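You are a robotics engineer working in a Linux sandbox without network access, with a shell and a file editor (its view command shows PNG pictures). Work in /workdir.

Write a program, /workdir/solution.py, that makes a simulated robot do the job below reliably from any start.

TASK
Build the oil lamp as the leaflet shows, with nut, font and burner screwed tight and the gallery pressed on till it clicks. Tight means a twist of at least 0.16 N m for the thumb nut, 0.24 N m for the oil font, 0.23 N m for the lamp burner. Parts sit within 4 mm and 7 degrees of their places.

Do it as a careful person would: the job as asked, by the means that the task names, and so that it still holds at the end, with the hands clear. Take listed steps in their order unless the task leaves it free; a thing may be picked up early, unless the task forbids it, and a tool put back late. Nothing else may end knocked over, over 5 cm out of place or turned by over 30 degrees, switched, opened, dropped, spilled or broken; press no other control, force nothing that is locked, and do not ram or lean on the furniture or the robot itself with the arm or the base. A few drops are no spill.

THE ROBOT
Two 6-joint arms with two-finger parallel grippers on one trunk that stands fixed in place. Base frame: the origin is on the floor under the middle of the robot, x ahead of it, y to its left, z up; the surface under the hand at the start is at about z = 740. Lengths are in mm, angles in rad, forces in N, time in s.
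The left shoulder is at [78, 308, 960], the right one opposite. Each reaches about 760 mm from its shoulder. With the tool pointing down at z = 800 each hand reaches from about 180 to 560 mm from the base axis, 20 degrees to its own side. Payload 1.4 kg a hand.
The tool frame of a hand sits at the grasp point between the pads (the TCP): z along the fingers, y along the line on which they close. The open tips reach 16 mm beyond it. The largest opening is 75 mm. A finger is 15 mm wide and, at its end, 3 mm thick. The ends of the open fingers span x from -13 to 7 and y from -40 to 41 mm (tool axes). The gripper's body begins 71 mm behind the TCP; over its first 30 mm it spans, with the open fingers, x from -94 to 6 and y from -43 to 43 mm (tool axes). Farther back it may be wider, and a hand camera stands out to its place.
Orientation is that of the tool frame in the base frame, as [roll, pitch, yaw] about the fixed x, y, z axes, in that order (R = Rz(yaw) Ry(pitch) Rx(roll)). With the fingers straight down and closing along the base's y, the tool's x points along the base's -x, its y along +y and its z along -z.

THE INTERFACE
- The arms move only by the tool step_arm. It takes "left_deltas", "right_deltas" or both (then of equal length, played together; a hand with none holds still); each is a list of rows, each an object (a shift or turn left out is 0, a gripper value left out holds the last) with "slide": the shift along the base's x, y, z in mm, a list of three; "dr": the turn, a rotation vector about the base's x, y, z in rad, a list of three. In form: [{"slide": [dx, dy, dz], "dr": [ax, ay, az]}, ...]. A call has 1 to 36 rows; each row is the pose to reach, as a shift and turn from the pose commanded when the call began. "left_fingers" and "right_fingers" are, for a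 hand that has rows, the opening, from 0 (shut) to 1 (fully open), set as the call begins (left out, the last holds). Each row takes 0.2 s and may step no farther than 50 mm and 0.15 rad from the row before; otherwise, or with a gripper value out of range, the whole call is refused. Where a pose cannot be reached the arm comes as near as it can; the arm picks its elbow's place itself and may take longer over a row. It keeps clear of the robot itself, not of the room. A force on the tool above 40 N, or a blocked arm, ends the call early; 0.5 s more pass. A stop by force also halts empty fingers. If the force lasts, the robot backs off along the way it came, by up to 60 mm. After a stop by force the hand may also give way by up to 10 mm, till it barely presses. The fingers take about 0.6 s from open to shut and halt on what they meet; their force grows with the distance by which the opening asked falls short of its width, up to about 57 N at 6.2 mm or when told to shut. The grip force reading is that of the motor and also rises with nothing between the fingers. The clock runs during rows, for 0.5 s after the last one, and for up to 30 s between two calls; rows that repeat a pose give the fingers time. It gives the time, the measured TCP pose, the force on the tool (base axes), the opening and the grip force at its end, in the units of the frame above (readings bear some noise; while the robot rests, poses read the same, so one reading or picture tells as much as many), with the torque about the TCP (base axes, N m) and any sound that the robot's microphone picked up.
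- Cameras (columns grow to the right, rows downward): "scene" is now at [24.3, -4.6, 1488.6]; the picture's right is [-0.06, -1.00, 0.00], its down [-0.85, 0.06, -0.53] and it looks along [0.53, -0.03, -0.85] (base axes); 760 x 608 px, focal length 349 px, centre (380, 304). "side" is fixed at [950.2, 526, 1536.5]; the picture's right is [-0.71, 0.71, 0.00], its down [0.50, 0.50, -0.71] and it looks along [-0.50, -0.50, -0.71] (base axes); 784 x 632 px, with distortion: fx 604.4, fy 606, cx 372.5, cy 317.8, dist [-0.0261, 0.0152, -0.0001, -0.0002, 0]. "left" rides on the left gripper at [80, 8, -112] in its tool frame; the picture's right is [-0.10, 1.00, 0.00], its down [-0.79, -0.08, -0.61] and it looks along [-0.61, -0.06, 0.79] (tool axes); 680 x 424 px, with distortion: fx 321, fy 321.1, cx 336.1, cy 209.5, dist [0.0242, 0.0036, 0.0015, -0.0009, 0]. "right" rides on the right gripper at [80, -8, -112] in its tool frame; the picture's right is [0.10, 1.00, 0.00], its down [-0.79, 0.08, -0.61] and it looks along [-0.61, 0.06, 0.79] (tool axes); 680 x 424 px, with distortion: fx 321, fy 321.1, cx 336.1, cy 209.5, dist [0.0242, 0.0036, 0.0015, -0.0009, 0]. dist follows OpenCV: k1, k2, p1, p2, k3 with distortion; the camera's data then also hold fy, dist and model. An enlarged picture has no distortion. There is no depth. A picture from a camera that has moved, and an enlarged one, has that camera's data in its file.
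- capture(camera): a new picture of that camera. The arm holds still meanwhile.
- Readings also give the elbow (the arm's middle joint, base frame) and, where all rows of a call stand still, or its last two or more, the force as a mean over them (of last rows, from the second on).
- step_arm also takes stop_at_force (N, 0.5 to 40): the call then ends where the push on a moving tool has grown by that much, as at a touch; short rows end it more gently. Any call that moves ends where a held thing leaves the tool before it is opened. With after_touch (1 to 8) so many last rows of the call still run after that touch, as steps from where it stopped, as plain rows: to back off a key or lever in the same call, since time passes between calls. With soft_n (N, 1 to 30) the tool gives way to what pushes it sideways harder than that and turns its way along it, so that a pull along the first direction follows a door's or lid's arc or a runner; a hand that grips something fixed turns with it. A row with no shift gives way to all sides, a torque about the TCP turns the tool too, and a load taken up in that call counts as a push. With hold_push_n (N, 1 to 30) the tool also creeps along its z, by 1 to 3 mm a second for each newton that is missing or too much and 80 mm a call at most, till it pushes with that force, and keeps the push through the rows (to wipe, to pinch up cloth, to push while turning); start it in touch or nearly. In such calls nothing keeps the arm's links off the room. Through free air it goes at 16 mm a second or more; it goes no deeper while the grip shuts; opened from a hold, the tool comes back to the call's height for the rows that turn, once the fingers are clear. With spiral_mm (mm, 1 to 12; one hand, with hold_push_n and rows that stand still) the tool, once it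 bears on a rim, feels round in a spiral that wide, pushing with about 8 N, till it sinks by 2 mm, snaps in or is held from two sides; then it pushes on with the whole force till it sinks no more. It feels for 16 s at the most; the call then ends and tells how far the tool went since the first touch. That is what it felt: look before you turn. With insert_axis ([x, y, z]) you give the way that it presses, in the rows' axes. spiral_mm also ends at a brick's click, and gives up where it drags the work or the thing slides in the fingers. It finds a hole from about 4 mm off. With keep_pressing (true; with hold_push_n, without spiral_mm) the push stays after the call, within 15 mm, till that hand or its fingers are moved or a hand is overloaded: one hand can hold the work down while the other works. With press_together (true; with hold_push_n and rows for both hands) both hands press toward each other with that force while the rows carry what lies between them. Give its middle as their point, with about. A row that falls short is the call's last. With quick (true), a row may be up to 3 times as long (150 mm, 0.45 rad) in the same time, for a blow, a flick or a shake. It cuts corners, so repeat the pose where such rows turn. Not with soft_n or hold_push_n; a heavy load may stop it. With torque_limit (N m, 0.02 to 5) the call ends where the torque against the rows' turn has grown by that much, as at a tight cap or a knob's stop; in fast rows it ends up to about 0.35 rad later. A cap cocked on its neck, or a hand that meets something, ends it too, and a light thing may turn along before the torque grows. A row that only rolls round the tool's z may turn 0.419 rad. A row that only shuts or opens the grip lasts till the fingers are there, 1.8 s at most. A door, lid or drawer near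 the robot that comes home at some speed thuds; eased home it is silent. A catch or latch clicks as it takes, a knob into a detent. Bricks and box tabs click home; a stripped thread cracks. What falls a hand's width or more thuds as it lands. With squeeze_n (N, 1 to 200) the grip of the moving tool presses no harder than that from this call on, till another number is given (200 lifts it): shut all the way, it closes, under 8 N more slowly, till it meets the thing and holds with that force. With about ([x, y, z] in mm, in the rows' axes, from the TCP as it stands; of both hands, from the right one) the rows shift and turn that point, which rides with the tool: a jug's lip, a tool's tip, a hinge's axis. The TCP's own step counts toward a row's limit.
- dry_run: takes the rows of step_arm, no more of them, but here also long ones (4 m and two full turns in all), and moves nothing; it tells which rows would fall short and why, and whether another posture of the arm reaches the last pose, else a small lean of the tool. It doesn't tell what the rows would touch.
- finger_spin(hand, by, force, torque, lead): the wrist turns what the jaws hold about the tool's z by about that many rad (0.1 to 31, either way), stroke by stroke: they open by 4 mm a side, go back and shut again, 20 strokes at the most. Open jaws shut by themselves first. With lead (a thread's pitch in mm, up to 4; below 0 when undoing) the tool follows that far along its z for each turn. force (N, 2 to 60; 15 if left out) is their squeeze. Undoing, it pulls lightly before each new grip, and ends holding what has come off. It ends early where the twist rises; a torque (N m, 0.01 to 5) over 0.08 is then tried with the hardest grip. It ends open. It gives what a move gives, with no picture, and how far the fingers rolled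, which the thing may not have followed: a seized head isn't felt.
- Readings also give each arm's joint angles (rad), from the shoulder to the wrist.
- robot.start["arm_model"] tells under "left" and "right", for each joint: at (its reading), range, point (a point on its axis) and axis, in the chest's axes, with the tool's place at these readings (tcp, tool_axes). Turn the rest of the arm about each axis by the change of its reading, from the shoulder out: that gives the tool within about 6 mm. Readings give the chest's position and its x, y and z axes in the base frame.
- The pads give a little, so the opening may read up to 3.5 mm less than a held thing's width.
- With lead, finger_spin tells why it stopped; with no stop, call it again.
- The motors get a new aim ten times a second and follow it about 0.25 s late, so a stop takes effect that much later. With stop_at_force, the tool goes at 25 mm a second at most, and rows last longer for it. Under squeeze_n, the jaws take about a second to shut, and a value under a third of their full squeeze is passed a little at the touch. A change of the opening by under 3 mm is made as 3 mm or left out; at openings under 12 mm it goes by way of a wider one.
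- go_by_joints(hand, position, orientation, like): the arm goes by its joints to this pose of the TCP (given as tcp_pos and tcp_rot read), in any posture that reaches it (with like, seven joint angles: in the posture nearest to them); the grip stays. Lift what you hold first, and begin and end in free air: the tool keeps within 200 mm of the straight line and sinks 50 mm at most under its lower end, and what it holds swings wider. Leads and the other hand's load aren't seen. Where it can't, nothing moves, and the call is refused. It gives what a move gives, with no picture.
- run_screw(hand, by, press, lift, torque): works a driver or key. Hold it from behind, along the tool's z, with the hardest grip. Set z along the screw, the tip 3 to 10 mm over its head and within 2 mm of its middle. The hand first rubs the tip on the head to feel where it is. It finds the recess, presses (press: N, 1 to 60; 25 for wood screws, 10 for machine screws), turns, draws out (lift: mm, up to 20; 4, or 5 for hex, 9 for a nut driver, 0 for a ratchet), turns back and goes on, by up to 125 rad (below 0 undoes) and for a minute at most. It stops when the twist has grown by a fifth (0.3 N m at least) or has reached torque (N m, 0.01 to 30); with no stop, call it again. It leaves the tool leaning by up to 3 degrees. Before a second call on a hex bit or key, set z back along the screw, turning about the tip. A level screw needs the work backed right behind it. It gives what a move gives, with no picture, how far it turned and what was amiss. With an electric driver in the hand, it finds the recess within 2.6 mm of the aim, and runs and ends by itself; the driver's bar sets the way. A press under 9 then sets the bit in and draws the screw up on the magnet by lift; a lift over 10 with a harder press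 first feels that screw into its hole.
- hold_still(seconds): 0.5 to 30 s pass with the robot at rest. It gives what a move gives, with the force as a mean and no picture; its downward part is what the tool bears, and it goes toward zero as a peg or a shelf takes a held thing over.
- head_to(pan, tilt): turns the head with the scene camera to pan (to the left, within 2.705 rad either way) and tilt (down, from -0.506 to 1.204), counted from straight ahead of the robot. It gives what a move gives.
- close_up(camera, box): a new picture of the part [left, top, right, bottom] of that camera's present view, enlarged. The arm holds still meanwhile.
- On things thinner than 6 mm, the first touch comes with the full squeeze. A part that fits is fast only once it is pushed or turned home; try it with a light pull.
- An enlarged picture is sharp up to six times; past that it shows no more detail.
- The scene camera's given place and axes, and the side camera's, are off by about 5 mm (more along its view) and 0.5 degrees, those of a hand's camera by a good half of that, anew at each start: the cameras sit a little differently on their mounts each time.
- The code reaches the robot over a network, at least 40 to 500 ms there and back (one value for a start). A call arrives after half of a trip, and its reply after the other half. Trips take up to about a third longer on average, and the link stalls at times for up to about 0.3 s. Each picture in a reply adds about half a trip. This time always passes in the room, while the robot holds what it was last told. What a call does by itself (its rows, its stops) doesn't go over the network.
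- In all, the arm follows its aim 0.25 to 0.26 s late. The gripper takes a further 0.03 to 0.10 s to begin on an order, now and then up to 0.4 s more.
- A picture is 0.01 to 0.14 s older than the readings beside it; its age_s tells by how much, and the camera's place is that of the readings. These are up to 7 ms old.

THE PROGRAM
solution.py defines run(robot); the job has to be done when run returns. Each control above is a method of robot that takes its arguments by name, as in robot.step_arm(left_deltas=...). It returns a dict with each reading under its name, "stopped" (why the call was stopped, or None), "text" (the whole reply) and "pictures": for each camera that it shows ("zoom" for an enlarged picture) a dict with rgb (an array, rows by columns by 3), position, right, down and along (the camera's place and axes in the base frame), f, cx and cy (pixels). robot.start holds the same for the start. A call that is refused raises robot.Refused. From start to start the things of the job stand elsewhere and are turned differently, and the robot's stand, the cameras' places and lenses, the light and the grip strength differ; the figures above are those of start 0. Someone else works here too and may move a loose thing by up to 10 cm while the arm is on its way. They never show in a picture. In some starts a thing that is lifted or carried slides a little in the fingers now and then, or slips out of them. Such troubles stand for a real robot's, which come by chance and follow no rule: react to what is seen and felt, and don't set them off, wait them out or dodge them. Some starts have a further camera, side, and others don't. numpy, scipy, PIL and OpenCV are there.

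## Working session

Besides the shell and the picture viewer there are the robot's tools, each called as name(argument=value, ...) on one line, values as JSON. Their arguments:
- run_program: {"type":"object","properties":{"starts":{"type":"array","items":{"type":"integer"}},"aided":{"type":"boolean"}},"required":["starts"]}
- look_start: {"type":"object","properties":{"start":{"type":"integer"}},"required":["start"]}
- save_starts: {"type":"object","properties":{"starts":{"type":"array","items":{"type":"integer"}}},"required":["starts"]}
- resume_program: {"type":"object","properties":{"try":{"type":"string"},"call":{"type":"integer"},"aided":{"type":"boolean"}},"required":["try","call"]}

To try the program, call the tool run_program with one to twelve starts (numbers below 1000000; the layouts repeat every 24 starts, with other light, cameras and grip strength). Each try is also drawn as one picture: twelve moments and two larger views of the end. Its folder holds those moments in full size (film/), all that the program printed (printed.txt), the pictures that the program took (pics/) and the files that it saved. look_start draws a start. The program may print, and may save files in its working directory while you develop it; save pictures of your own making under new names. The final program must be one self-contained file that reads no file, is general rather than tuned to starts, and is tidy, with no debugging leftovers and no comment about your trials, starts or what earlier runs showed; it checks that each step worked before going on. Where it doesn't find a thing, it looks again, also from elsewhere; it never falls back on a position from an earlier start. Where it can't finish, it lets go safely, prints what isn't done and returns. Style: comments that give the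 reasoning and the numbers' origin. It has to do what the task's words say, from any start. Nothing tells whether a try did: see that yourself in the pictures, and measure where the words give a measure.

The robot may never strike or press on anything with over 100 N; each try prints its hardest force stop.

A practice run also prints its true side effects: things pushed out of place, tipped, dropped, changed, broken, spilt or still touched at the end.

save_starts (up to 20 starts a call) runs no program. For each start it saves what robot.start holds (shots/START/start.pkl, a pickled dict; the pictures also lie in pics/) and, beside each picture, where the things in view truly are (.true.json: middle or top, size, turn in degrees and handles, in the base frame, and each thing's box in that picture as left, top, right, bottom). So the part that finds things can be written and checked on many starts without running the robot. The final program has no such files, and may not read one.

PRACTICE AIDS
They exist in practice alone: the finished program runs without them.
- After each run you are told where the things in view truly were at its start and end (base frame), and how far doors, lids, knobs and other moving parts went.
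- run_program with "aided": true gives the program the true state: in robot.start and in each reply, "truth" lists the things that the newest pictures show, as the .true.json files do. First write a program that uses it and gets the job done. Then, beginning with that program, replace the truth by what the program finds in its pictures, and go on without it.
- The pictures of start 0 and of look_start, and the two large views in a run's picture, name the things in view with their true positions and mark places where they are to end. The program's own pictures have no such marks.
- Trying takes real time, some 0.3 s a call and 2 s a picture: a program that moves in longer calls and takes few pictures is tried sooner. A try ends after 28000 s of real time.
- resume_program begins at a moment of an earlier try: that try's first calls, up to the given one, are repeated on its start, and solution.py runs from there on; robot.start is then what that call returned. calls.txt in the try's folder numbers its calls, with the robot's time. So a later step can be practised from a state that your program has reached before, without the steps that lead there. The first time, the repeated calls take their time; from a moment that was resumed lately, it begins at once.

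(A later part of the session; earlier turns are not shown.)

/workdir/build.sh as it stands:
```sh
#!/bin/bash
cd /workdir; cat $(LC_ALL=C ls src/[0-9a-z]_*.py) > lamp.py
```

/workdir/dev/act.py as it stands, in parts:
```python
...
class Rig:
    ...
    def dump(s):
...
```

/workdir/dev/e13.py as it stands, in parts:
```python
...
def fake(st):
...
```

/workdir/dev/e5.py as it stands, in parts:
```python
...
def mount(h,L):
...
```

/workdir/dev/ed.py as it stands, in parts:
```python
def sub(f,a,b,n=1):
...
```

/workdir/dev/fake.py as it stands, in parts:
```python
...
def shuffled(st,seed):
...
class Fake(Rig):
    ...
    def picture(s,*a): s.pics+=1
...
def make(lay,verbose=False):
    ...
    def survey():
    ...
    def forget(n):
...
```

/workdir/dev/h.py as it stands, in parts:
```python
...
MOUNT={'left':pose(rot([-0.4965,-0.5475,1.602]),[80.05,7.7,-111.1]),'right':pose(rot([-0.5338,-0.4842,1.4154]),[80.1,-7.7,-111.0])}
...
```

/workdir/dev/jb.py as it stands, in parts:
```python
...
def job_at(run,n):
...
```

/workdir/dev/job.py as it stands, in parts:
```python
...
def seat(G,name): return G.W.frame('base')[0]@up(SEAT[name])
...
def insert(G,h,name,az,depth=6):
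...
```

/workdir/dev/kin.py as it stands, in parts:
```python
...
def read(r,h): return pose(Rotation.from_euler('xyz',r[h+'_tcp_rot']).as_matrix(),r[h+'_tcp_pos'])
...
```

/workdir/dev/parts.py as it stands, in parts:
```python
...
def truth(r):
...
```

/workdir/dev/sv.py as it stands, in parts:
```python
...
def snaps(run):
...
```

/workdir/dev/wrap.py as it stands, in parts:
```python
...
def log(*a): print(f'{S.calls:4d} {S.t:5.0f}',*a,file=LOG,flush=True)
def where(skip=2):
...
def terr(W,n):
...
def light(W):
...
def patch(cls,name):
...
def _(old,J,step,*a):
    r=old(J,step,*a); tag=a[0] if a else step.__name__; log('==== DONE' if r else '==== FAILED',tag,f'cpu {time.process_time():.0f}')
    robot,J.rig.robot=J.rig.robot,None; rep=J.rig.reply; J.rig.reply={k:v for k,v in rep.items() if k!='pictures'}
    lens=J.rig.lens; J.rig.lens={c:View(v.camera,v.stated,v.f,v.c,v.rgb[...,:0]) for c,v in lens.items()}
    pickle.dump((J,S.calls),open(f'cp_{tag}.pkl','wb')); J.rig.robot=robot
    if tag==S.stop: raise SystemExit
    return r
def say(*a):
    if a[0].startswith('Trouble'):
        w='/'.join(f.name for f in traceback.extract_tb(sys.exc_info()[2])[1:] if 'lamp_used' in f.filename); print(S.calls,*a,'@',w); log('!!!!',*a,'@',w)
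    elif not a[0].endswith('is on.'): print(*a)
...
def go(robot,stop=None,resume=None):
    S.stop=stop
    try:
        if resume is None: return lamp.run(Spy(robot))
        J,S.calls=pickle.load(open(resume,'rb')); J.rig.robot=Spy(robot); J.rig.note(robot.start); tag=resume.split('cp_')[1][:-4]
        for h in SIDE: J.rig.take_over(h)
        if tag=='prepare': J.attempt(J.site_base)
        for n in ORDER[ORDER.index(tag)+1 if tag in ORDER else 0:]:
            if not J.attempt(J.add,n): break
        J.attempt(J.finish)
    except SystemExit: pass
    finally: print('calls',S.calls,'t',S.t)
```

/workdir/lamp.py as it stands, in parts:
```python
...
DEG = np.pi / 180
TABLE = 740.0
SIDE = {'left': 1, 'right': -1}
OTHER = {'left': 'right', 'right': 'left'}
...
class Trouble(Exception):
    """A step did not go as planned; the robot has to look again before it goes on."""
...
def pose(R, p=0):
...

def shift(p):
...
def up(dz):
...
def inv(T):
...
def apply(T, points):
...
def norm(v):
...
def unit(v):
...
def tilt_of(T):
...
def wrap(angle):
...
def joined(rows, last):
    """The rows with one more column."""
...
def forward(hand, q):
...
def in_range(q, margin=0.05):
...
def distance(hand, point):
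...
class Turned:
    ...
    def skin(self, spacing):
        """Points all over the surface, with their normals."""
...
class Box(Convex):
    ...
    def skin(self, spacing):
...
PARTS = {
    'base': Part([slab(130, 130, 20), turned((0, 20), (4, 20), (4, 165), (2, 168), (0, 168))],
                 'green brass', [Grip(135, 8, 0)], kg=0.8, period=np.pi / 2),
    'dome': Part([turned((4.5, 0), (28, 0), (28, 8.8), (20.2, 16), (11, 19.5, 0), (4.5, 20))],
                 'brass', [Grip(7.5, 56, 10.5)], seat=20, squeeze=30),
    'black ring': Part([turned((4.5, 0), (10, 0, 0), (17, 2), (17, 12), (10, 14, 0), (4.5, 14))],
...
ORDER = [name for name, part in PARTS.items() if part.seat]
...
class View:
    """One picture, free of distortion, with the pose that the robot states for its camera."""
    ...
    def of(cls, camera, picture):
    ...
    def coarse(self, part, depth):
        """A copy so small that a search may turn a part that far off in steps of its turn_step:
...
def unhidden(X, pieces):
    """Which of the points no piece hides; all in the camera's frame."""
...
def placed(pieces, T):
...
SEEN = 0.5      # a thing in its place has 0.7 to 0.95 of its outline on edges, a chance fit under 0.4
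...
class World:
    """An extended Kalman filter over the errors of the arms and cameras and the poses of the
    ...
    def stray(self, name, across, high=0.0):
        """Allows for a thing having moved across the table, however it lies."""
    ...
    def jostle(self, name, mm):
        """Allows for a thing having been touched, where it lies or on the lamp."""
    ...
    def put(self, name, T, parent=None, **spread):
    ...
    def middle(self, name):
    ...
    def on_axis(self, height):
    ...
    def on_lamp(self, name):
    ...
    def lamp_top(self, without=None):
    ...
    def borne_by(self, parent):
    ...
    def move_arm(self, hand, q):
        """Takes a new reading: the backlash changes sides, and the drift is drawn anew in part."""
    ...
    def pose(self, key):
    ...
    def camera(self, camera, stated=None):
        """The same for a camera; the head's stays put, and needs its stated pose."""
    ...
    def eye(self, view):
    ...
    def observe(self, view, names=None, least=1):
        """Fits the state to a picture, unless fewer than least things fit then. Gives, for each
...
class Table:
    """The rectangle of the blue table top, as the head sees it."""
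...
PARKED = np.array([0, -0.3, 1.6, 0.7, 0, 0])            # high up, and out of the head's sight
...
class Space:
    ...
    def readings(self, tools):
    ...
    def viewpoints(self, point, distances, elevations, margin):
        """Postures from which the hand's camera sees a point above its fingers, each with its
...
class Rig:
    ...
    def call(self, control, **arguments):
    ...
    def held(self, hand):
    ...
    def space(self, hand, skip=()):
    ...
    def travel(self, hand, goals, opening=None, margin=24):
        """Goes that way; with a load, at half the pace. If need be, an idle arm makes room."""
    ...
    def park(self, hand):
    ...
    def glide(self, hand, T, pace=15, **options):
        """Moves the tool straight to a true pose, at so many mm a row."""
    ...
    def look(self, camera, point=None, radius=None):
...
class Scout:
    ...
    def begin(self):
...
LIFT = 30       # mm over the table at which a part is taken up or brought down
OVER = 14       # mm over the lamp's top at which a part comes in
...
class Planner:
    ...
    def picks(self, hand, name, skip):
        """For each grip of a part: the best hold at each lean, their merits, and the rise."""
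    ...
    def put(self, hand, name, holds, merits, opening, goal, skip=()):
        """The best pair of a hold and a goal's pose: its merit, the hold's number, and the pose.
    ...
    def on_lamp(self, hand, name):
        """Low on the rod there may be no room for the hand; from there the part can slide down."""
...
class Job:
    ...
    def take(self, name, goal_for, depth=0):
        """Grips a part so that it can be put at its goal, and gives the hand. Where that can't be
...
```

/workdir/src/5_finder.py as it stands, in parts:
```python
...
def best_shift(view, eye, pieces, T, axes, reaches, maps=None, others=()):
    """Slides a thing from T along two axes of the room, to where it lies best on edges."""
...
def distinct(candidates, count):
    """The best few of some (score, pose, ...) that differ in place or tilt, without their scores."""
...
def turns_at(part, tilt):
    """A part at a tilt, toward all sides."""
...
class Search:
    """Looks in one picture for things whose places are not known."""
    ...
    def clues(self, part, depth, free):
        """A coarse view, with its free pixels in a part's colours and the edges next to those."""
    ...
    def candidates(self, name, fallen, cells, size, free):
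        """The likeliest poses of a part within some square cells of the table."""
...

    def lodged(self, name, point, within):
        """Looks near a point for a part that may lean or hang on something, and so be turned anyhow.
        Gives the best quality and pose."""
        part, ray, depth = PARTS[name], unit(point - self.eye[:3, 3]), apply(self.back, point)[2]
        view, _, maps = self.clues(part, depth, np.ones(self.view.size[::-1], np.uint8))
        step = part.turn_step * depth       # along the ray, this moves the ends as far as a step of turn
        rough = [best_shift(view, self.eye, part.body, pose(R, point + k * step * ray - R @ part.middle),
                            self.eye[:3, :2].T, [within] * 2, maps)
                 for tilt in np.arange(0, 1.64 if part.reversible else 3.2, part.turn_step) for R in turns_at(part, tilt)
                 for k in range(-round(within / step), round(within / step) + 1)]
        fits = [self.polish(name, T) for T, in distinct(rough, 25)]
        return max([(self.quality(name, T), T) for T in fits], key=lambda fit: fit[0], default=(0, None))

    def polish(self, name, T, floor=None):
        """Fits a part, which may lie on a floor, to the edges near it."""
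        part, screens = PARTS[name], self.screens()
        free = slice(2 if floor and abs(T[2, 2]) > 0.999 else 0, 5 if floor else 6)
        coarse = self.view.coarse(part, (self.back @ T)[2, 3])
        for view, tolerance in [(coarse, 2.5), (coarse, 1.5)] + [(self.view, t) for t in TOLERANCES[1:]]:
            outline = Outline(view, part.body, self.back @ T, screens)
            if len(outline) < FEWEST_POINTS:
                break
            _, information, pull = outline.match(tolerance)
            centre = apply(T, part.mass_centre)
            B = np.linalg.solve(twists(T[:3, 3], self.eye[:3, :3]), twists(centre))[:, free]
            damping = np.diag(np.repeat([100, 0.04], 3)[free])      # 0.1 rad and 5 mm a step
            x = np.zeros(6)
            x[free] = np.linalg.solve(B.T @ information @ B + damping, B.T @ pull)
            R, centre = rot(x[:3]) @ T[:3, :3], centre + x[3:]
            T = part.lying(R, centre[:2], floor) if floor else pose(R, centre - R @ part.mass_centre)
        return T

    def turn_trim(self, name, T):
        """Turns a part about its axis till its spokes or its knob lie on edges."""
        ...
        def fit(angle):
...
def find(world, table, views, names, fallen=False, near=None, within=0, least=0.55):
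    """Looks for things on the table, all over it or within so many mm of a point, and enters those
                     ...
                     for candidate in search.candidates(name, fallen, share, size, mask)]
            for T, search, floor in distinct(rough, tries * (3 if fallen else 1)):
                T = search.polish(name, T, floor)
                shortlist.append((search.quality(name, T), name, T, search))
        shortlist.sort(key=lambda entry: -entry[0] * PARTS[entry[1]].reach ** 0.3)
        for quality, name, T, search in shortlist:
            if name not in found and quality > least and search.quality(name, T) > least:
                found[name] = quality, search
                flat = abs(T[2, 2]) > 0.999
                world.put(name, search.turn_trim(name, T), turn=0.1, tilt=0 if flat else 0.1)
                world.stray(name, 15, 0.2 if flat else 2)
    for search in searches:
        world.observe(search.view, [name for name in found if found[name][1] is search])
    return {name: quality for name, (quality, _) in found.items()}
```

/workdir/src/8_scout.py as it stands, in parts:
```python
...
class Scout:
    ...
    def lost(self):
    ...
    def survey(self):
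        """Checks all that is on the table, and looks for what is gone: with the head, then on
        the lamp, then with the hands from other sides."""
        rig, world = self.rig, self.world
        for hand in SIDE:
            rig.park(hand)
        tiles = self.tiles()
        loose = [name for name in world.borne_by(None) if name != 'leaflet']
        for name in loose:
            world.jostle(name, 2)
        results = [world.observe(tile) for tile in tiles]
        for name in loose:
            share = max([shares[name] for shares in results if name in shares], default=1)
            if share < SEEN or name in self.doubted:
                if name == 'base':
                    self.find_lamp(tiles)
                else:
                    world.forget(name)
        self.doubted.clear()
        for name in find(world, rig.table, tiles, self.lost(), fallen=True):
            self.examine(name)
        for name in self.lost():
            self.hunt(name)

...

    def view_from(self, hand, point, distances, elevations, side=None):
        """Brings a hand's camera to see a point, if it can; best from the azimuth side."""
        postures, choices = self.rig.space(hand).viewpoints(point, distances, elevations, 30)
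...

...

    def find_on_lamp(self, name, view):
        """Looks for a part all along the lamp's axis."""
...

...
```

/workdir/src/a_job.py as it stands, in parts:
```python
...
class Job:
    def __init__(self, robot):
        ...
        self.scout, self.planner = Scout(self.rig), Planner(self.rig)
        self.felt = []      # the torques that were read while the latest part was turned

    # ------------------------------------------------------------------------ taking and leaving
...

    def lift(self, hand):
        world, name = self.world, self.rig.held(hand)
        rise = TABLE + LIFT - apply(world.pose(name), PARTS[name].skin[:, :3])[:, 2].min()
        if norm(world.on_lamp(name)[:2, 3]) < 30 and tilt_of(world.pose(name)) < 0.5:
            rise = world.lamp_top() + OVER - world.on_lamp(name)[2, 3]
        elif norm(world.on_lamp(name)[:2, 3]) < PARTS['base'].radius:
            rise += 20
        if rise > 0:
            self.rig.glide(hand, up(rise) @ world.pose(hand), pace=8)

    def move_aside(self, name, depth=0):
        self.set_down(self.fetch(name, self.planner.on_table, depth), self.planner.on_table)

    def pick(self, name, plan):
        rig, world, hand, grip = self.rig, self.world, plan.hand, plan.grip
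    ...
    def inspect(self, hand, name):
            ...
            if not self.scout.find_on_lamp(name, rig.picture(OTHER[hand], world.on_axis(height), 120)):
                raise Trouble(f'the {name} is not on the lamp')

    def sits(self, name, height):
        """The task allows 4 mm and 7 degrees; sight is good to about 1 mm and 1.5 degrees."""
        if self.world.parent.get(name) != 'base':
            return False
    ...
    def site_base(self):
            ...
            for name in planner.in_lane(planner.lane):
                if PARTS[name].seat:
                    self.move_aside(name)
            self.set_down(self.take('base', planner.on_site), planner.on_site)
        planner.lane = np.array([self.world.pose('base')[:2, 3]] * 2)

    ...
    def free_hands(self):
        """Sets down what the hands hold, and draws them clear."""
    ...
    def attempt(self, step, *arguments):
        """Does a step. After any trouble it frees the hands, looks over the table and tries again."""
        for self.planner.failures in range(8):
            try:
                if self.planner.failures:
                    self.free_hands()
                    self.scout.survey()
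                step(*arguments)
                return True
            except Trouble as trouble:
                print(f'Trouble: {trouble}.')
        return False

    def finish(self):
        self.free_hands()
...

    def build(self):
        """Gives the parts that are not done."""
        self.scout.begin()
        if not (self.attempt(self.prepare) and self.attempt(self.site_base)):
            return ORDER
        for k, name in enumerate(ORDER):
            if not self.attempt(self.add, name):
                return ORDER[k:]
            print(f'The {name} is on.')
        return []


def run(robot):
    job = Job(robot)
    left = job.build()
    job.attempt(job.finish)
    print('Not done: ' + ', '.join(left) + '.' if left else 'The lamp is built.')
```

```bash
cd /workdir; cat dev/ed.py; cat dev/jb.py; cat dev/t2.py; cat dev/fake.py; free -m; ls runs | tail -8
```

```text
def sub(f,a,b,n=1):
    import glob
    f=glob.glob(f'/workdir/src/{f}_*.py')[0] if len(f)==1 else f
    s=open(f).read(); assert s.count(a)>=1,(f,a); assert n==0 or s.count(a)==n,(f,a,s.count(a)); open(f,'w').write(s.replace(a,b))
"""job state at a logged look"""
from sv import *
import lamp
def job_at(run,n):
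    d=glob.glob(f'/workdir/runs/{run}*')[0]; J,_=pickle.load(open(d+'/cp_site_base.pkl','rb'))
    s=[s for s in snaps(run) if s['n']<=n][-1]; W=s['after']; J.world.__dict__.update(W.__dict__); return J
def why(space,q,balls):
    out={}
    things,other=space.things,space.other_arm
    space.things,space.other_arm={},np.zeros((0,4)); out['room']=space.clearance(q,balls,60)
    out['trunk']=trunk_gaps(moved(forward(space.hand,q),balls[::-2])).min(-1)
    space.other_arm=other; out['other']=space.clearance(q,balls,60); space.other_arm=np.zeros((0,4))
    for n,T in things.items():
        space.things={n:T}; g=space.clearance(q,balls,60)
        if (g<out['room']).any(): out[n]=g
    space.things,space.other_arm=things,other
    return {k:np.round(v,1).tolist() for k,v in out.items()}
from jb import *
Z=snaps('029_start7'); J=job_at('029_start7',1196); W=J.world; W.forget('gallery')
s=[s for s in Z if s['pic']==1190][0]; v=view(s); ims=[]; name='gallery'
S=Search(W,J.rig.table,v); oq=S.quality; L=[]
def q(n,T): r=oq(n,T); L.append((r,T)); return r
S.quality=q; S.lodged(name,W.on_axis(W.lamp_top()),80)
L.sort(key=lambda x:-x[0])
for r,T in L[:8]:
    W.put(name,T); print(round(r,2),(inv(W.pose('base'))@T@shift(PARTS[name].middle))[:3,3],tilt_of(T)/DEG)
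    im=overlay(W,v,[name])[80:240,60:240]; ims.append(cv2.resize(im,None,fx=2,fy=2,interpolation=cv2.INTER_CUBIC)); W.forget(name)
ims[-1]=cv2.resize(v.rgb[80:240,60:240],None,fx=2,fy=2,interpolation=cv2.INTER_CUBIC)
save('a',ims,4)
"""planning dry runs: perfect sight, perfect arms"""
from h import *
import lamp,types
LAY=pickle.load(open('/workdir/dev/layouts.pkl','rb'))
def shuffled(st,seed):
    T,tT,half=LAY[st]; T=dict(T); rng=np.random.default_rng(seed); pool=np.array([LAY[k][0][n][:2,3] for k in LAY for n in LAY[k][0] if n not in('leaflet','base')])
    tb=Table.__new__(Table); tb.T,tb.half=tT,half; done=['base','leaflet']
    for n in sorted([n for n in T if n not in done],key=lambda n:-PARTS[n].radius):
        while True:
            xy=pool[rng.integers(len(pool))]+rng.normal(0,12,2)
            if tb.margin(xy)>PARTS[n].radius+10 and min(distance(h,xy) for h in SIDE)<692 and all(part_gaps(PARTS[o],T[o],np.array([[[*xy,750,0.]]]),200)[0]>PARTS[n].radius+GAP for o in done): break
        T[n]=pose(rz(rng.uniform(0,6.3)),[*xy,TABLE]); done.append(n)
    return T,tT,half
GAP=25
class Fake(Rig):
    def __init__(s,lay,verbose):
        T,tT,half=lay; s.world=W=World(MOUNT); s.table=Table.__new__(Table); s.table.T,s.table.half=tT,half
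        s.bias={h:np.zeros(6) for h in SIDE}; s.calibrated=set(); s.clicked=False; s.t=0; s.pics=0; s.verbose=verbose; s.turned={}; s.gripw=0; s.notes=[]; s.reply={h+'_grasp_force':30 for h in SIDE}
        s.lens={h:View(h,EYE,np.array([321.,321]),np.array([336.,209]),np.zeros((424,680,3),np.uint8)) for h in SIDE}
        for h in SIDE: W.move_arm(h,PARKED.copy()); W.width[h]=75
        for n in T: W.put(n,T[n])
        W.observe=lambda view,names=None,least=1:{n:0.9 for n in W.local}
    def picture(s,*a): s.pics+=1
    def follow(s,hand,path,push=0.,point=None,opening=None,squeeze_n=None):
        W=s.world
        if opening is not None: W.width[hand]=s.gripw if opening==0 else min(75,opening)
        path=np.array(path); s.t+=0.2*len(path)+1
        if not in_range(path,0.0).all(): s.notes.append('RANGE '+s.step)
        if np.max(push)>15: s.clicked=True
        if np.abs(np.diff(np.vstack([W.q[hand],path]),axis=0)).max()>0.45: s.notes.append('JUMP '+s.step)
        near=[n for n in W.local if W.parent[n]!=hand and (n==s.step or n==s.target)]+(['wick','burner'] if s.step=='gallery' else [])
        g=s.space(hand,near).clearance(path,hand_balls(W,hand,W.width[hand]),5,True).min()
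        if g<-1: s.notes.append(f'HIT {s.step} {g:.1f} {sys._getframe(1).f_code.co_name}/{sys._getframe(2).f_code.co_name}/{sys._getframe(3).f_code.co_name}')
        if sys._getframe(1).f_code.co_name=='turn':
            left=(PARTS[s.step].rest-PARTS[s.step].seat)/1.25*2*np.pi; s.turned[s.step]=s.turned.get(s.step,0)+0.1*len(path)
            s.reply[hand+'_ft_torque']=[0,0,0.08+0.25*max(0,s.turned[s.step]-left)]
        W.move_arm(hand,path[-1])
def make(lay,verbose=False):
    J=Job.__new__(Job); J.rig=R=Fake(lay,verbose); J.world=W=R.world; J.scout=Scout(R); J.planner=Planner(R); R.step=R.target='prep'; R.strokes=0; J.felt=[]; R.moves=[]
    J.scout.begin=lambda:None; R.lastrest={}
    def survey():
        for h in SIDE: R.park(h)
        for n in J.scout.lost():
            T=R.lastrest[n]; P=PARTS[n]; t=tilt_of(T); r=P.resting_tilt(t); ax=unit(np.cross([0,0,1.],T[:3,2]))
            W.put(n,P.lying(rot(ax*(r-t))@T[:3,:3],apply(T,P.mass_centre)[:2])); R.moves.append(f'{n}:{t/DEG:.0f}>{r/DEG:.0f}')
    J.scout.survey=survey; fg=W.forget
    def forget(n):
        if n in W.local: R.lastrest[n]=W.pose(n)
        fg(n)
    W.forget=forget
    g0=J.grasp
    def grasp(h,n,grip,tool): R.gripw=grip.width-1; g0(h,n,grip,tool)
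    J.grasp=grasp; p0=J.pick
    def pick(n,plan):
        R.target=n; H=despun(plan.hold); tilt=np.arctan2(H[0,2],-H[2,2])/DEG
        R.moves.append(f'{n[:5]}/{plan.hand[0]}{tilt:.0f}'+(f'({plan.merit:.0f})' if plan.merit<6 else '')); p0(n,plan)
    J.pick=pick; a0=J.add
    def add(n): R.step=n; a0(n)
    J.add=add; s0=J.planner.strokes
    def strokes(n):
        r=s0(n); R.moves.append(f'[{r[0][0]}{r[1]/DEG:.0f} {len(r[2])/10}]'); return r
    J.planner.strokes=strokes
    return J
import traceback
def quiet(*a):
    if 'Trouble' in a[0]:
        tb=traceback.extract_tb(sys.exc_info()[2]); m=a[0]+' @'+'/'.join(f'{f.name}:{f.lineno}' for f in tb[1:])
        if m not in SAID: print('   ',m); SAID.append(m)
lamp.print=quiet; SAID=[]
if __name__=='__main__':
    for a in sys.argv[1:]:
        st,*seed=map(int,a.split(':')); J=make(shuffled(st,seed[0]) if seed else LAY[st]); t0=time.process_time(); SAID.clear(); left=J.build(); R=J.rig
        print(a,'LEFT' if left else 'ok',left[:1],f'cpu {time.process_time()-t0:.0f} robot {R.t:.0f}s pics {R.pics} strokes {R.strokes} site',J.planner.lane[1],' '.join(R.moves),sorted(set(R.notes)),flush=True)
               total        used        free      shared  buff/cache   available
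Mem:            3984         323        3707          13         153        3660
Swap:              0           0           0
028_start7
028_start9
029_start0
029_start10
029_start2
029_start5
029_start7
029_start9
```

```bash
cd /workdir; cp -r src /tmp/src_before; cat > /tmp/e1.py <<'EOF'
import sys; sys.path.insert(0,'/workdir/dev')
from ed import sub
import re
s=open('/workdir/src/5_finder.py').read()
a=s.index("    def lodged(self, name, point, within):"); b=s.index("    def polish(self")
s=s[:a]+'''    def guesses(self, name, point, within):
        """The likeliest ways in which a fallen part lies near a point, as (quality, pose, floor).
        Without a floor it leans or hangs on something, and so may be turned anyhow."""
        part, ray, depth = PARTS[name], unit(point - self.eye[:3, 3]), apply(self.back, point)[2]
        everywhere = np.ones(self.view.size[::-1], np.uint8)
        view, _, maps = self.clues(part, depth, everywhere)
        step = part.turn_step * depth       # along the ray, this moves the ends as far as a step of turn
        places = point + np.outer(np.arange(-round(within / step), round(within / step) + 1) * step, ray)
        turns = [R for tilt in np.arange(0, 1.64 if part.reversible else 3.2, part.turn_step)
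                 for R in turns_at(part, tilt)]
        lodged = [(*best_shift(view, self.eye, part.body, pose(R, place - R @ part.middle), self.eye[:3, :2].T,
                               [within] * 2, maps), self, None) for R in turns for place in places]
        resting = self.candidates(name, True, point[None, :2], 2 * within, everywhere)
        fits = [(self.polish(name, T, floor), floor) for T, _, floor in distinct(resting, 8) + distinct(lodged, 25)]
        guesses = [(self.quality(name, T) + 0.05 * bool(floor), T, floor) for T, floor in fits]
        return sorted([guess for guess in guesses if guess[0] > 0.4], key=lambda guess: -guess[0])

    def confirm(self, name, T, floor, ray):
        """Fits a guess that was made along another ray, where its depth is unsure. Gives its
        quality here, and its pose."""
        part, seen = PARTS[name], apply(T, PARTS[name].middle) - self.eye[:3, 3]
        T = best_shift(self.view.coarse(part, norm(seen)), self.eye, part.body, T,
                       np.array([ray, unit(np.cross(ray, seen))]), [20, 5], others=self.screens())[1]
        T = self.polish(name, T, floor)
        return self.quality(name, T), T

    def enter(self, name, T):
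        flat = abs(T[2, 2]) > 0.999
        self.world.put(name, self.turn_trim(name, T), turn=0.1, tilt=0 if flat else 0.1)
        self.world.stray(name, 15, 0.2 if flat else 2)

'''+s[b:]
open('/workdir/src/5_finder.py','w').write(s)
sub('5','''                flat = abs(T[2, 2]) > 0.999
                world.put(name, search.turn_trim(name, T), turn=0.1, tilt=0 if flat else 0.1)
                world.stray(name, 15, 0.2 if flat else 2)
''','''                search.enter(name, T)
''')
s=open('/workdir/src/8_scout.py').read()
a=s.index("    def view_from("); b=s.index("    def find_on_lamp(")
s=s[:a]+'''    def view_from(self, hand, point, distances, elevations, dislike=lambda sights: 0):
        """Brings a hand's camera to see a point past the known things, if it can. dislike weighs
        the directions from the point to the camera."""
        rig, world = self.rig, self.world
        rig.park(OTHER[hand])
        postures, choices = rig.space(hand).viewpoints(point, distances, elevations, 30)
        if len(postures):
            eyes = (forward(hand, postures) @ world.mount[hand])[:, :3, 3] - point
            screens = [piece for name in world.local
                       for piece in placed(PARTS[name].pieces, shift(-point) @ world.pose(name))]
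            cost = (0.1 * norm(postures - world.q[hand]) + 0.2 * np.abs(choices[:, 3])
                    - 2 * unhidden(eyes, screens) + dislike(unit(eyes)))
            rig.travel(hand, postures[np.argsort(cost)], 75)
        return len(postures) > 0

    def peer(self, point, radius, elevations, dislike=lambda sights: 0):
        """A Search in a close picture of a point, taken by the nearer hand."""
        rig = self.rig
        for hand in sorted(SIDE, key=lambda hand: distance(hand, point)):
            if self.view_from(hand, point, [260, 330, 400], elevations, dislike):
                rig.look(hand)
                return Search(self.world, rig.table, rig.picture(hand, point, radius))
        return Search(self.world, rig.table, rig.picture('scene', point, radius))

    def examine(self, name, point):
        """Finds out how a part that may have fallen lies near a point, and tells if it is there.
        Many poses look alike from one side, so the likeliest are checked from another, some 37
        degrees off the part's axis: there it shows which end is which."""
        part = PARTS[name]
        self.world.forget(name)
        first = self.peer(point, part.reach + 50, [0.5, 0.7])
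        guesses = first.guesses(name, point, 30)[:12]
        if not guesses:
            return False
        T = guesses[0][1]
        point, ray = apply(T, part.middle), unit(first.eye[:3, 3] - point)
        second = self.peer(point, part.reach + 50, [0.5, 0.75, 1.0, 1.25],
                           lambda sights: np.abs(np.abs(sights @ T[:3, 2]) - 0.8) + 4 * (sights @ ray - 0.6).clip(0))
        fits = [(before, *second.confirm(name, T, floor, ray)) for before, T, floor in guesses]
        _, quality, T = max(fits, key=lambda fit: fit[0] + fit[1])
        if quality > SEEN:
            second.enter(name, T)
            self.world.observe(second.view, [name])
        return quality > SEEN

    def hunt(self, name):
        """Looks for a thing that the head doesn't see lying on the table. It may have slid onto the
        lamp, be caught on something near where it was last, or be hidden from the head."""
        rig, world, part = self.rig, self.world, PARTS[name]
        last, perches = world.last_seen.get(name), []
        if last is not None and part.seat and 'base' in world.local:
            point = world.on_axis((part.seat + world.lamp_top()) / 2)
            for hand in SIDE:
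                if norm((last - point)[:2]) < 100 and self.view_from(hand, point, [330, 400], [0.3, 0.5]):
                    rig.look(hand)
                    if self.find_on_lamp(name, rig.picture(hand, point, 120)):
                        return
            perches = [*map(world.on_axis, np.arange(world.lamp_top(), 0, -100)),
                       *map(world.middle, world.borne_by(None))]
        for point in sorted(perches, key=lambda point: norm((point - last)[:2])):
            if norm((point - last)[:2]) < 150:
                for hand in SIDE:
                    rig.park(hand)
                guesses = Search(world, rig.table, rig.picture('scene', point, 120)).guesses(name, point, 75)
                if guesses and guesses[0][0] > SEEN and self.examine(name, apply(guesses[0][1], part.middle)):
                    return
        points = joined(rig.table.points(250, 110), TABLE)
        for point in points[np.argsort(norm(points - (points.mean(0) if last is None else last)))]:
            for hand in SIDE:
                if self.view_from(hand, point, [330, 400], [0.9, 1.3], lambda sights: -2 * SIDE[hand] * sights[:, 1]):
                    view = rig.picture(hand)
                    world.observe(view)
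                    if (find(world, rig.table, [view], [name], True, point, 220)
                            and (not part.seat or self.examine(name, world.middle(name)))):
                        return

'''+s[b:]
open('/workdir/src/8_scout.py','w').write(s)
sub('8','''            self.examine(name)
        for name in self.lost():''','''            if PARTS[name].seat:
                self.examine(name, world.middle(name))
        for name in self.lost():''')
sub('a','''    def lift(self, hand):
        world, name = self.world, self.rig.held(hand)
        rise = TABLE + LIFT - apply(world.pose(name), PARTS[name].skin[:, :3])[:, 2].min()
        if norm(world.on_lamp(name)[:2, 3]) < 30 and tilt_of(world.pose(name)) < 0.5:
            rise = world.lamp_top() + OVER - world.on_lamp(name)[2, 3]
        elif norm(world.on_lamp(name)[:2, 3]) < PARTS['base'].radius:
            rise += 20
        if rise > 0:
            self.rig.glide(hand, up(rise) @ world.pose(hand), pace=8)
''','''    def lift(self, hand):
        """Raises a held part clear of what it may lie on: the table, the plate or the lamp."""
        world, name = self.world, self.rig.held(hand)
        lowest = apply(world.on_lamp(name), PARTS[name].skin[:, :3])[:, 2].min()
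        out = norm(apply(world.on_lamp(name), PARTS[name].middle)[:2])
        rise = world.lamp_top() + OVER - lowest
        if out > PARTS['base'].radius:
            rise = LIFT - lowest
        elif out > 30:
            rise = min(rise, LIFT)
        if rise > 0:
            tools = up(np.linspace(rise, 0, 6)) @ world.pose(hand)
            self.rig.glide(hand, tools[in_range(self.rig.space(hand).readings(tools)).argmax()], pace=8)
''')
sub('a','''                raise Trouble(f'the {name} is not on the lamp')

''','''                raise Trouble(f'the {name} is not on the lamp')
        # Glass shows its height poorly, and nothing can lie below its seat.
        world.local[name] = up(max(0, part.seat - 2 - world.local[name][2, 3])) @ world.local[name]

''')
sub('a','''        """Does a step. After any trouble it frees the hands, looks over the table and tries again."""
        for self.planner.failures in range(8):
            try:
                if self.planner.failures:
                    self.free_hands()
                    self.scout.survey()
                step(*arguments)
                return True
            except Trouble as trouble:
                print(f'Trouble: {trouble}.')
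        return False
''','''        """Does a step. After any trouble it frees the hands, looks over the table and tries again.
        It is a trouble too if a step asks for a thing that is lost, or finds no fit to choose from."""
        for self.planner.failures in range(8):
            try:
                if self.planner.failures and self.rig.table:
                    self.free_hands()
                    self.scout.survey()
                step(*arguments)
                return True
            except (Trouble, LookupError, ValueError, cv2.error) as trouble:
                print(f'Trouble: {trouble}.')
        return False
''')
s=open('/workdir/src/a_job.py').read()
a=s.index("    def finish(self):")
s=s[:a]+'''    def build(self):
        if self.attempt(self.prepare) and self.attempt(self.site_base):
            for name in ORDER:
                if not self.attempt(self.add, name):
                    break
                self.done.append(name)
                print(f'The {name} is on.')

    def finish(self):
        """Draws the hands clear, and sees with the head that what shows of the lamp is still there."""
        rig, world = self.rig, self.world
        self.free_hands()
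        for hand in SIDE:
            rig.park(hand)
        if self.done:
            world.jostle('base', 2)
            shares = rig.look('scene', world.on_axis(world.lamp_top() / 2), 170)
            self.done = [name for name in self.done if shares.get(name, 1) > 0.2]


def run(robot):
    job = Job(robot)
    if job.attempt(job.scout.begin):
        job.build()
        job.attempt(job.finish)
    left = [name for name in ORDER if name not in job.done]
    print('Not done: ' + ', '.join(left) + '.' if left else 'The lamp is built.')
'''
open('/workdir/src/a_job.py','w').write(s)
sub('a','''        self.felt = []      # the torques that were read while the latest part was turned
''','''        self.done = []
        self.felt = []      # the torques that were read while the latest part was turned
''')
sub('dev/fake.py','J.felt=[];','J.felt=[]; J.done=[];')
sub('dev/fake.py','left=J.build();','J.build(); left=[n for n in ORDER if n not in J.done];')
sub('dev/wrap.py','''            if not J.attempt(J.add,n): break
''','''            if not J.attempt(J.add,n): break
            J.done.append(n)
''')
sub('dev/wrap.py',"r=old(J,step,*a); tag=a[0] if a else step.__name__;","r=old(J,step,*a); tag=a[0] if a else step.__name__;")
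EOF
python /tmp/e1.py && ./build.sh && cd dev && /usr/bin/time -v python fake.py 0 10:1 2>&1 | egrep -v "^\s+(Page|Swaps|File|Socket|Signals|Exit|Vol|Invol|Major|Minor|Average|Percent|System|User|Command)"
```

```text
bash: line 438: /usr/bin/time: No such file or directory
```

```bash
cd /workdir/dev; python fake.py 0 10:1; cat > t3.py <<'EOF'
from jb import *
import resource,time
Z=snaps('029_start7'); J=job_at('029_start7',1196); W=J.world; W.forget('gallery')
s=[s for s in Z if s['pic']==1190][0]; v=view(s); name='gallery'
S=Search(W,J.rig.table,v); t=time.process_time()
for q,T,f in S.guesses(name,W.on_axis(W.lamp_top()),75)[:8]: print(round(q,2),f,(inv(W.pose('base'))@T@shift(PARTS[name].middle))[:3,3],tilt_of(T)/DEG)
print(time.process_time()-t,resource.getrusage(0).ru_maxrss/1e3)
EOF
python t3.py; python -c "
import sys; sys.path.insert(0,'/workdir'); import lamp,resource; print(resource.getrusage(0).ru_maxrss/1e3)"
```

```text
0 ok [] cpu 8 robot 1595s pics 305 strokes 0 site [389.87   0.23] black/l26 base/l38 dome/l26 black/l26 stem/l38 brass/r44 bead/r26 cup/r26 nut/l26 [l5 4.0] font/l26 [l25 2.5] holde/r26 burne/r26 [l30 2.5] wick/l26 galle/l26 sprea/r44 chimn/l38 shade/l50 crown/r38 ['HIT holder -1.2 glide/lower/put_on', 'HIT holder -1.2 release/put_on/add']
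    Trouble: no hand can get at the spreader. @add:58/add:2441/fetch:2112/take:2107/move_aside:2132/fetch:2112/take:2108
10:1 LEFT ['spreader'] cpu 7 robot 1476s pics 253 strokes 0 site [378.39  11.29] galle/r26 base/r26 dome/l50 black/l26 stem/l38 brass/r26 bead/l38 cup/l26 nut/l26 [l5 4.0] font/r26 [l20 2.5] holde/l26 burne/l26 [l25 2.5] wick/r38 galle/r26 ['HIT holder -1.2 glide/lower/put_on', 'HIT holder -1.2 release/put_on/add']
0.8 None [ -1.89  12.24 262.62] 52.5951577286909
0.78 None [ -2.23  12.01 263.13] 126.56566408056491
0.71 None [ 35.25  25.86 210.92] 50.55070728830752
0.66 None [ 34.12  25.84 212.08] 129.18910762931154
0.56 None [  3.45  13.35 254.26] 97.45245983882991
0.53 None [  0.52  12.48 259.34] 82.74605889436877
0.53 None [ 34.87  22.7  210.23] 78.47280886585257
0.51 None [ -3.31   8.27 264.16] 28.807322358635826
6.55443412 396.968
90.148
```

```bash
cd /workdir/dev; cat > t4.py <<'EOF'
from fake import *
from jb import why
J=make(shuffled(10,1)); J.build(); W=J.world; P=J.planner; n='spreader'
print(W.pose(n)[:3,3],[distance(h,W.middle(n)) for h in SIDE],W.pose('base')[:3,3],J.rig.table.T[:3,3],J.rig.table.half)
for o in W.borne_by(None): print(o,W.pose(o)[:3,3])
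P.failures=0
for h in SIDE:
    for skip in ([],['base'],list(W.borne_by('base'))+['base'],['block'],['leaflet'],[k for k in PARTS if k!=n]):
        print(h,skip[:2],[(len(m),m.max().round(1)) for g,hh,m,r in P.picks(h,n,skip)])
EOF
python t4.py; python - <<'EOF'
from PIL import Image; import glob
for f in sorted(glob.glob('/workdir/runs/029_start5/pics/*.png'))[:14]: print(f,Image.open(f).size)
EOF
```

```text
    Trouble: no hand can get at the spreader. @add:58/add:2441/fetch:2112/take:2107/move_aside:2132/fetch:2112/take:2108
[ 736.8  -193.02  740.  ] [np.float64(837.3345439723721), np.float64(685.2018517236747)] [378.39  11.29 740.  ] [545.12 145.02 740.  ] [364.63 649.25]
leaflet [ 664.09 -158.89  741.07]
shade [ 422.87 -245.4   740.  ]
block [326.12 426.48 740.  ]
crown [ 523.42 -184.69  740.  ]
chimney [ 415.93 -369.68  740.  ]
spreader [ 736.8  -193.02  740.  ]
base [378.39  11.29 740.  ]
left [] []
left ['base'] []
left ['dome', 'black ring'] []
left ['block'] []
left ['leaflet'] []
left ['base', 'dome'] []
right [] []
right ['base'] []
right ['dome', 'black ring'] []
right ['block'] []
right ['leaflet'] [(2, np.float64(2.8))]
right ['base', 'dome'] [(2, np.float64(2.8))]
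/workdir/runs/029_start5/pics/000_left.png (680, 424)
/workdir/runs/029_start5/pics/000_right.png (680, 424)
/workdir/runs/029_start5/pics/000_scene.png (760, 608)
/workdir/runs/029_start5/pics/000_side.png (784, 632)
/workdir/runs/029_start5/pics/007_scene.png (760, 608)
/workdir/runs/029_start5/pics/008_zoom.png (760, 608)
/workdir/runs/029_start5/pics/009_zoom.png (760, 608)
/workdir/runs/029_start5/pics/010_zoom.png (760, 608)
/workdir/runs/029_start5/pics/011_zoom.png (760, 608)
/workdir/runs/029_start5/pics/012_zoom.png (760, 608)
/workdir/runs/029_start5/pics/013_zoom.png (760, 608)
/workdir/runs/029_start5/pics/014_zoom.png (760, 608)
/workdir/runs/029_start5/pics/015_zoom.png (760, 608)
/workdir/runs/029_start5/pics/018_left.png (680, 424)
```

```bash
cd /workdir; cat > /tmp/e2.py <<'EOF'
import sys; sys.path.insert(0,'/workdir/dev')
from ed import sub
sub('3','"""For 12 directions, how surely an edge faces that way, from 0 to 1, a little spread."""','"""For 12 directions, how surely an edge faces that way, from 0 to 255, a little spread."""')
sub('3','maps.append(cv2.GaussianBlur(np.square(np.square(share)), (0, 0), 1.3))','maps.append(cv2.convertScaleAbs(cv2.GaussianBlur(np.square(np.square(share)), (0, 0), 1.3), alpha=255))')
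sub('3','return maps.take((facing * height + v) * width + u).mean(1)','return maps.take((facing * height + v) * width + u).mean(1) / 255')
EOF
python /tmp/e2.py; ./build.sh; cd dev; python t3.py; cat sv.py | head -40; cat > t5.py <<'EOF'
from jb import *
import resource,time,json
d='/workdir/runs/029_start5/pics/'
def V(n,cam):
    j=json.load(open(d+n+'.json')); j['rgb']=cv2.cvtColor(cv2.imread(d+n+'.png'),cv2.COLOR_BGR2RGB); return View.of(cam,j)
print(resource.getrusage(0).ru_maxrss/1e3)
W=World(MOUNT)
for h in SIDE: W.move_arm(h,PARKED.copy()); W.width[h]=75
whole=V('007_scene','scene'); tb=Table(whole); t=time.process_time()
print(find(W,tb,[whole],['leaflet'],least=0.3))
print({k:round(v,2) for k,v in find(W,tb,[V(f'{k:03d}_zoom','scene') for k in range(8,16)],[n for n in PARTS if n!='leaflet']).items()})
print(time.process_time()-t,resource.getrusage(0).ru_maxrss/1e3)
EOF
python t5.py
```

```text
0.8 None [ -1.89  12.24 262.62] 52.5951577286909
0.78 None [ -2.23  12.01 263.13] 126.56566408056491
0.71 None [ 35.25  25.86 210.92] 50.55070728830752
0.66 None [ 34.12  25.84 212.08] 129.18910762931154
0.56 None [  3.45  13.35 254.26] 97.45245983882991
0.53 None [  0.52  12.48 259.34] 82.74605889436877
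0.53 None [ 34.87  22.7  210.23] 78.47280886585257
0.51 None [ -3.31   8.27 264.16] 28.807322358635826
6.035868221 396.908
"""sv.py RUN TAGREGEX|#n,n [cols] [before]: overlays of logged looks"""
from h import *
import re
def snaps(run):
    run=glob.glob(f'/workdir/runs/{run}*')[0]; out=[]; f=open(run+'/snaps.pkl','rb')
    fs=sorted([f for f in glob.glob(run+'/pics/*.png') if '/000_' not in f],key=lambda f:int(f.split('/')[-1].split('_')[0]))
    ns=[int(l.split()[0]) for l in open(run+'/calls.txt') if 'capture' in l or 'close_up' in l]
    files=dict(zip(ns[::-1],fs[::-1]))
    while True:
        try: s=pickle.load(f)
        except EOFError: return out
        s['file']=files.get(s['pic']); s['W'].P=s['W'].P.astype(float); s['after'].P=s['W'].P; out.append(s)
def view(s): return View.of(s['cam'],loadpic(s['file']))
if __name__=='__main__':
    Z=snaps(sys.argv[1]); k=sys.argv[2]
    Z=[s for s in Z if (s['pic'] in eval('['+k[1:]+']') if k[0]=='#' else re.search(k,s['tag']))]
    Z=list({s['pic']:s for s in Z}.values())[:12]
    cols=int(sys.argv[3]) if len(sys.argv)>3 else 3
    save('a',[overlay(s['W' if len(sys.argv)>4 else 'after'],view(s),label=f"#{s['pic']} {s['cam']} {s['tag'][-40:]}") for s in Z],cols,*((680,424) if cols<3 else (530,330)))
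91.856
{'leaflet': np.float64(0.9545454545454546)}
{'base': np.float64(0.85), 'shade': np.float64(0.95), 'holder': np.float64(0.89), 'block': np.float64(0.95), 'font': np.float64(0.91), 'crown': np.float64(0.95), 'stem': np.float64(1.0), 'dome': np.float64(0.92), 'burner': np.float64(0.78), 'cup': np.float64(0.86), 'gallery': np.float64(0.8), 'chimney': np.float64(0.91), 'bead': np.float64(0.91), 'black ring': np.float64(0.91), 'brass ring': np.float64(0.95), 'nut': np.float64(0.91), 'wick': np.float64(0.88), 'spreader': np.float64(0.82)}
8.844503546 415.624
```

```bash
cd /workdir; cat > /tmp/e3.py <<'EOF'
import sys; sys.path.insert(0,'/workdir/dev')
from ed import sub
sub('dev/wrap.py','def say(*a):','''import fcntl,gc,resource
START=int(os.getcwd().split('start')[-1].split('_')[0]) if 'start' in os.getcwd() else 0
RNG=np.random.default_rng(START); DROPS={}
if START>=1008: DROPS={n:int(RNG.integers(2)) for k,n in enumerate(ORDER) if RNG.random()<(0.25 if k<6 else 0.45)}
log('DROPS',DROPS)
@patch(Rig,'follow')
def _(old,R,h,path,*a,**k):
    n=R.held(h); w=where()
    if n in DROPS and 'put_on' in w and 'travel' in w:
        if DROPS[n] and 'bring_near' in w: return old(R,h,path,*a,**k)
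        del DROPS[n]; j=int(RNG.uniform(0.1,1)*(len(path)-1))+1; old(R,h,path[:j]); T=R.world.on_lamp(n)[:3,3]
        old(R,h,(list(path[j:j+2])+[path[min(j+1,len(path)-1)]]*2),opening=R.world.width[h]+20); R.world.forget(n); R.call('hold_still',seconds=1)
        raise Trouble(f'FORCED drop of {n} at {T}')
    return old(R,h,path,*a,**k)
_find=lamp.find
def find_(world,table,views,names,*a,**k):
    f=None
    if len(views)>2 and names:
        f=open(f'/tmp/slot{START%3}','w'); fcntl.flock(f,fcntl.LOCK_EX)
    try: r=_find(world,table,views,names,*a,**k)
    finally:
        if f:
            for v in views: v.smaller={}; v.__dict__.pop('edge_maps',None); v.__dict__.pop('gradient',None)
            f.close()
    if names and len(names)<10: log('FIND',where(),names,{n:(round(float(q),2),terr(world,n)) for n,q in r.items()})
    return r
lamp.find=find_
@patch(Search,'guesses')
def _(old,s,n,point,within):
    t=time.process_time(); r=old(s,n,point,within); log(f'GUESS#{s.view.number}',n,where(),point,f'cpu {time.process_time()-t:.0f}',[(round(float(q),2),int(tilt_of(T)/DEG),f) for q,T,f in r[:6]],'true',S.truth.get(n,{}).get('centre'),S.truth.get(n,{}).get('tilt')); 
    W=light(s.world); pickle.dump(dict(n=S.calls,pic=s.view.number,cam=s.view.camera,tag=where()+'/guess',W=W,after=W,names=[n],shares={},truth=dict(S.truth),point=point),SNAP); return r
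@patch(Search,'confirm')
def _(old,s,n,T,floor,ray):
    r=old(s,n,T,floor,ray); log(f'  confirm#{s.view.number} {r[0]:.2f} tilt {tilt_of(T)/DEG:.0f}>{tilt_of(r[1])/DEG:.0f}',floor,apply(r[1],PARTS[n].middle)); return r
@patch(Scout,'examine')
def _(old,s,n,point):
    r=old(s,n,point); log('EXAMINED',n,r,terr(s.world,n),S.truth.get(n,{}).get('centre')); return r
def say(*a):''')
sub('dev/wrap.py',"finally: print('calls',S.calls,'t',S.t)","finally: print('calls',S.calls,'t',S.t,'MB',resource.getrusage(0).ru_maxrss//1000)")
EOF
python /tmp/e3.py; cat solution.py; cd /tmp; mkdir -p x_start1010; cd x_start1010; python -c "
import sys; sys.path.insert(0,'/workdir/dev'); import wrap; print(wrap.DROPS)"
```

```text
import sys; sys.path.insert(0,'/workdir/dev')
import wrap
def run(robot): wrap.go(robot)
{'dome': 1, 'font': 1, 'burner': 0, 'wick': 1, 'crown': 0}
```

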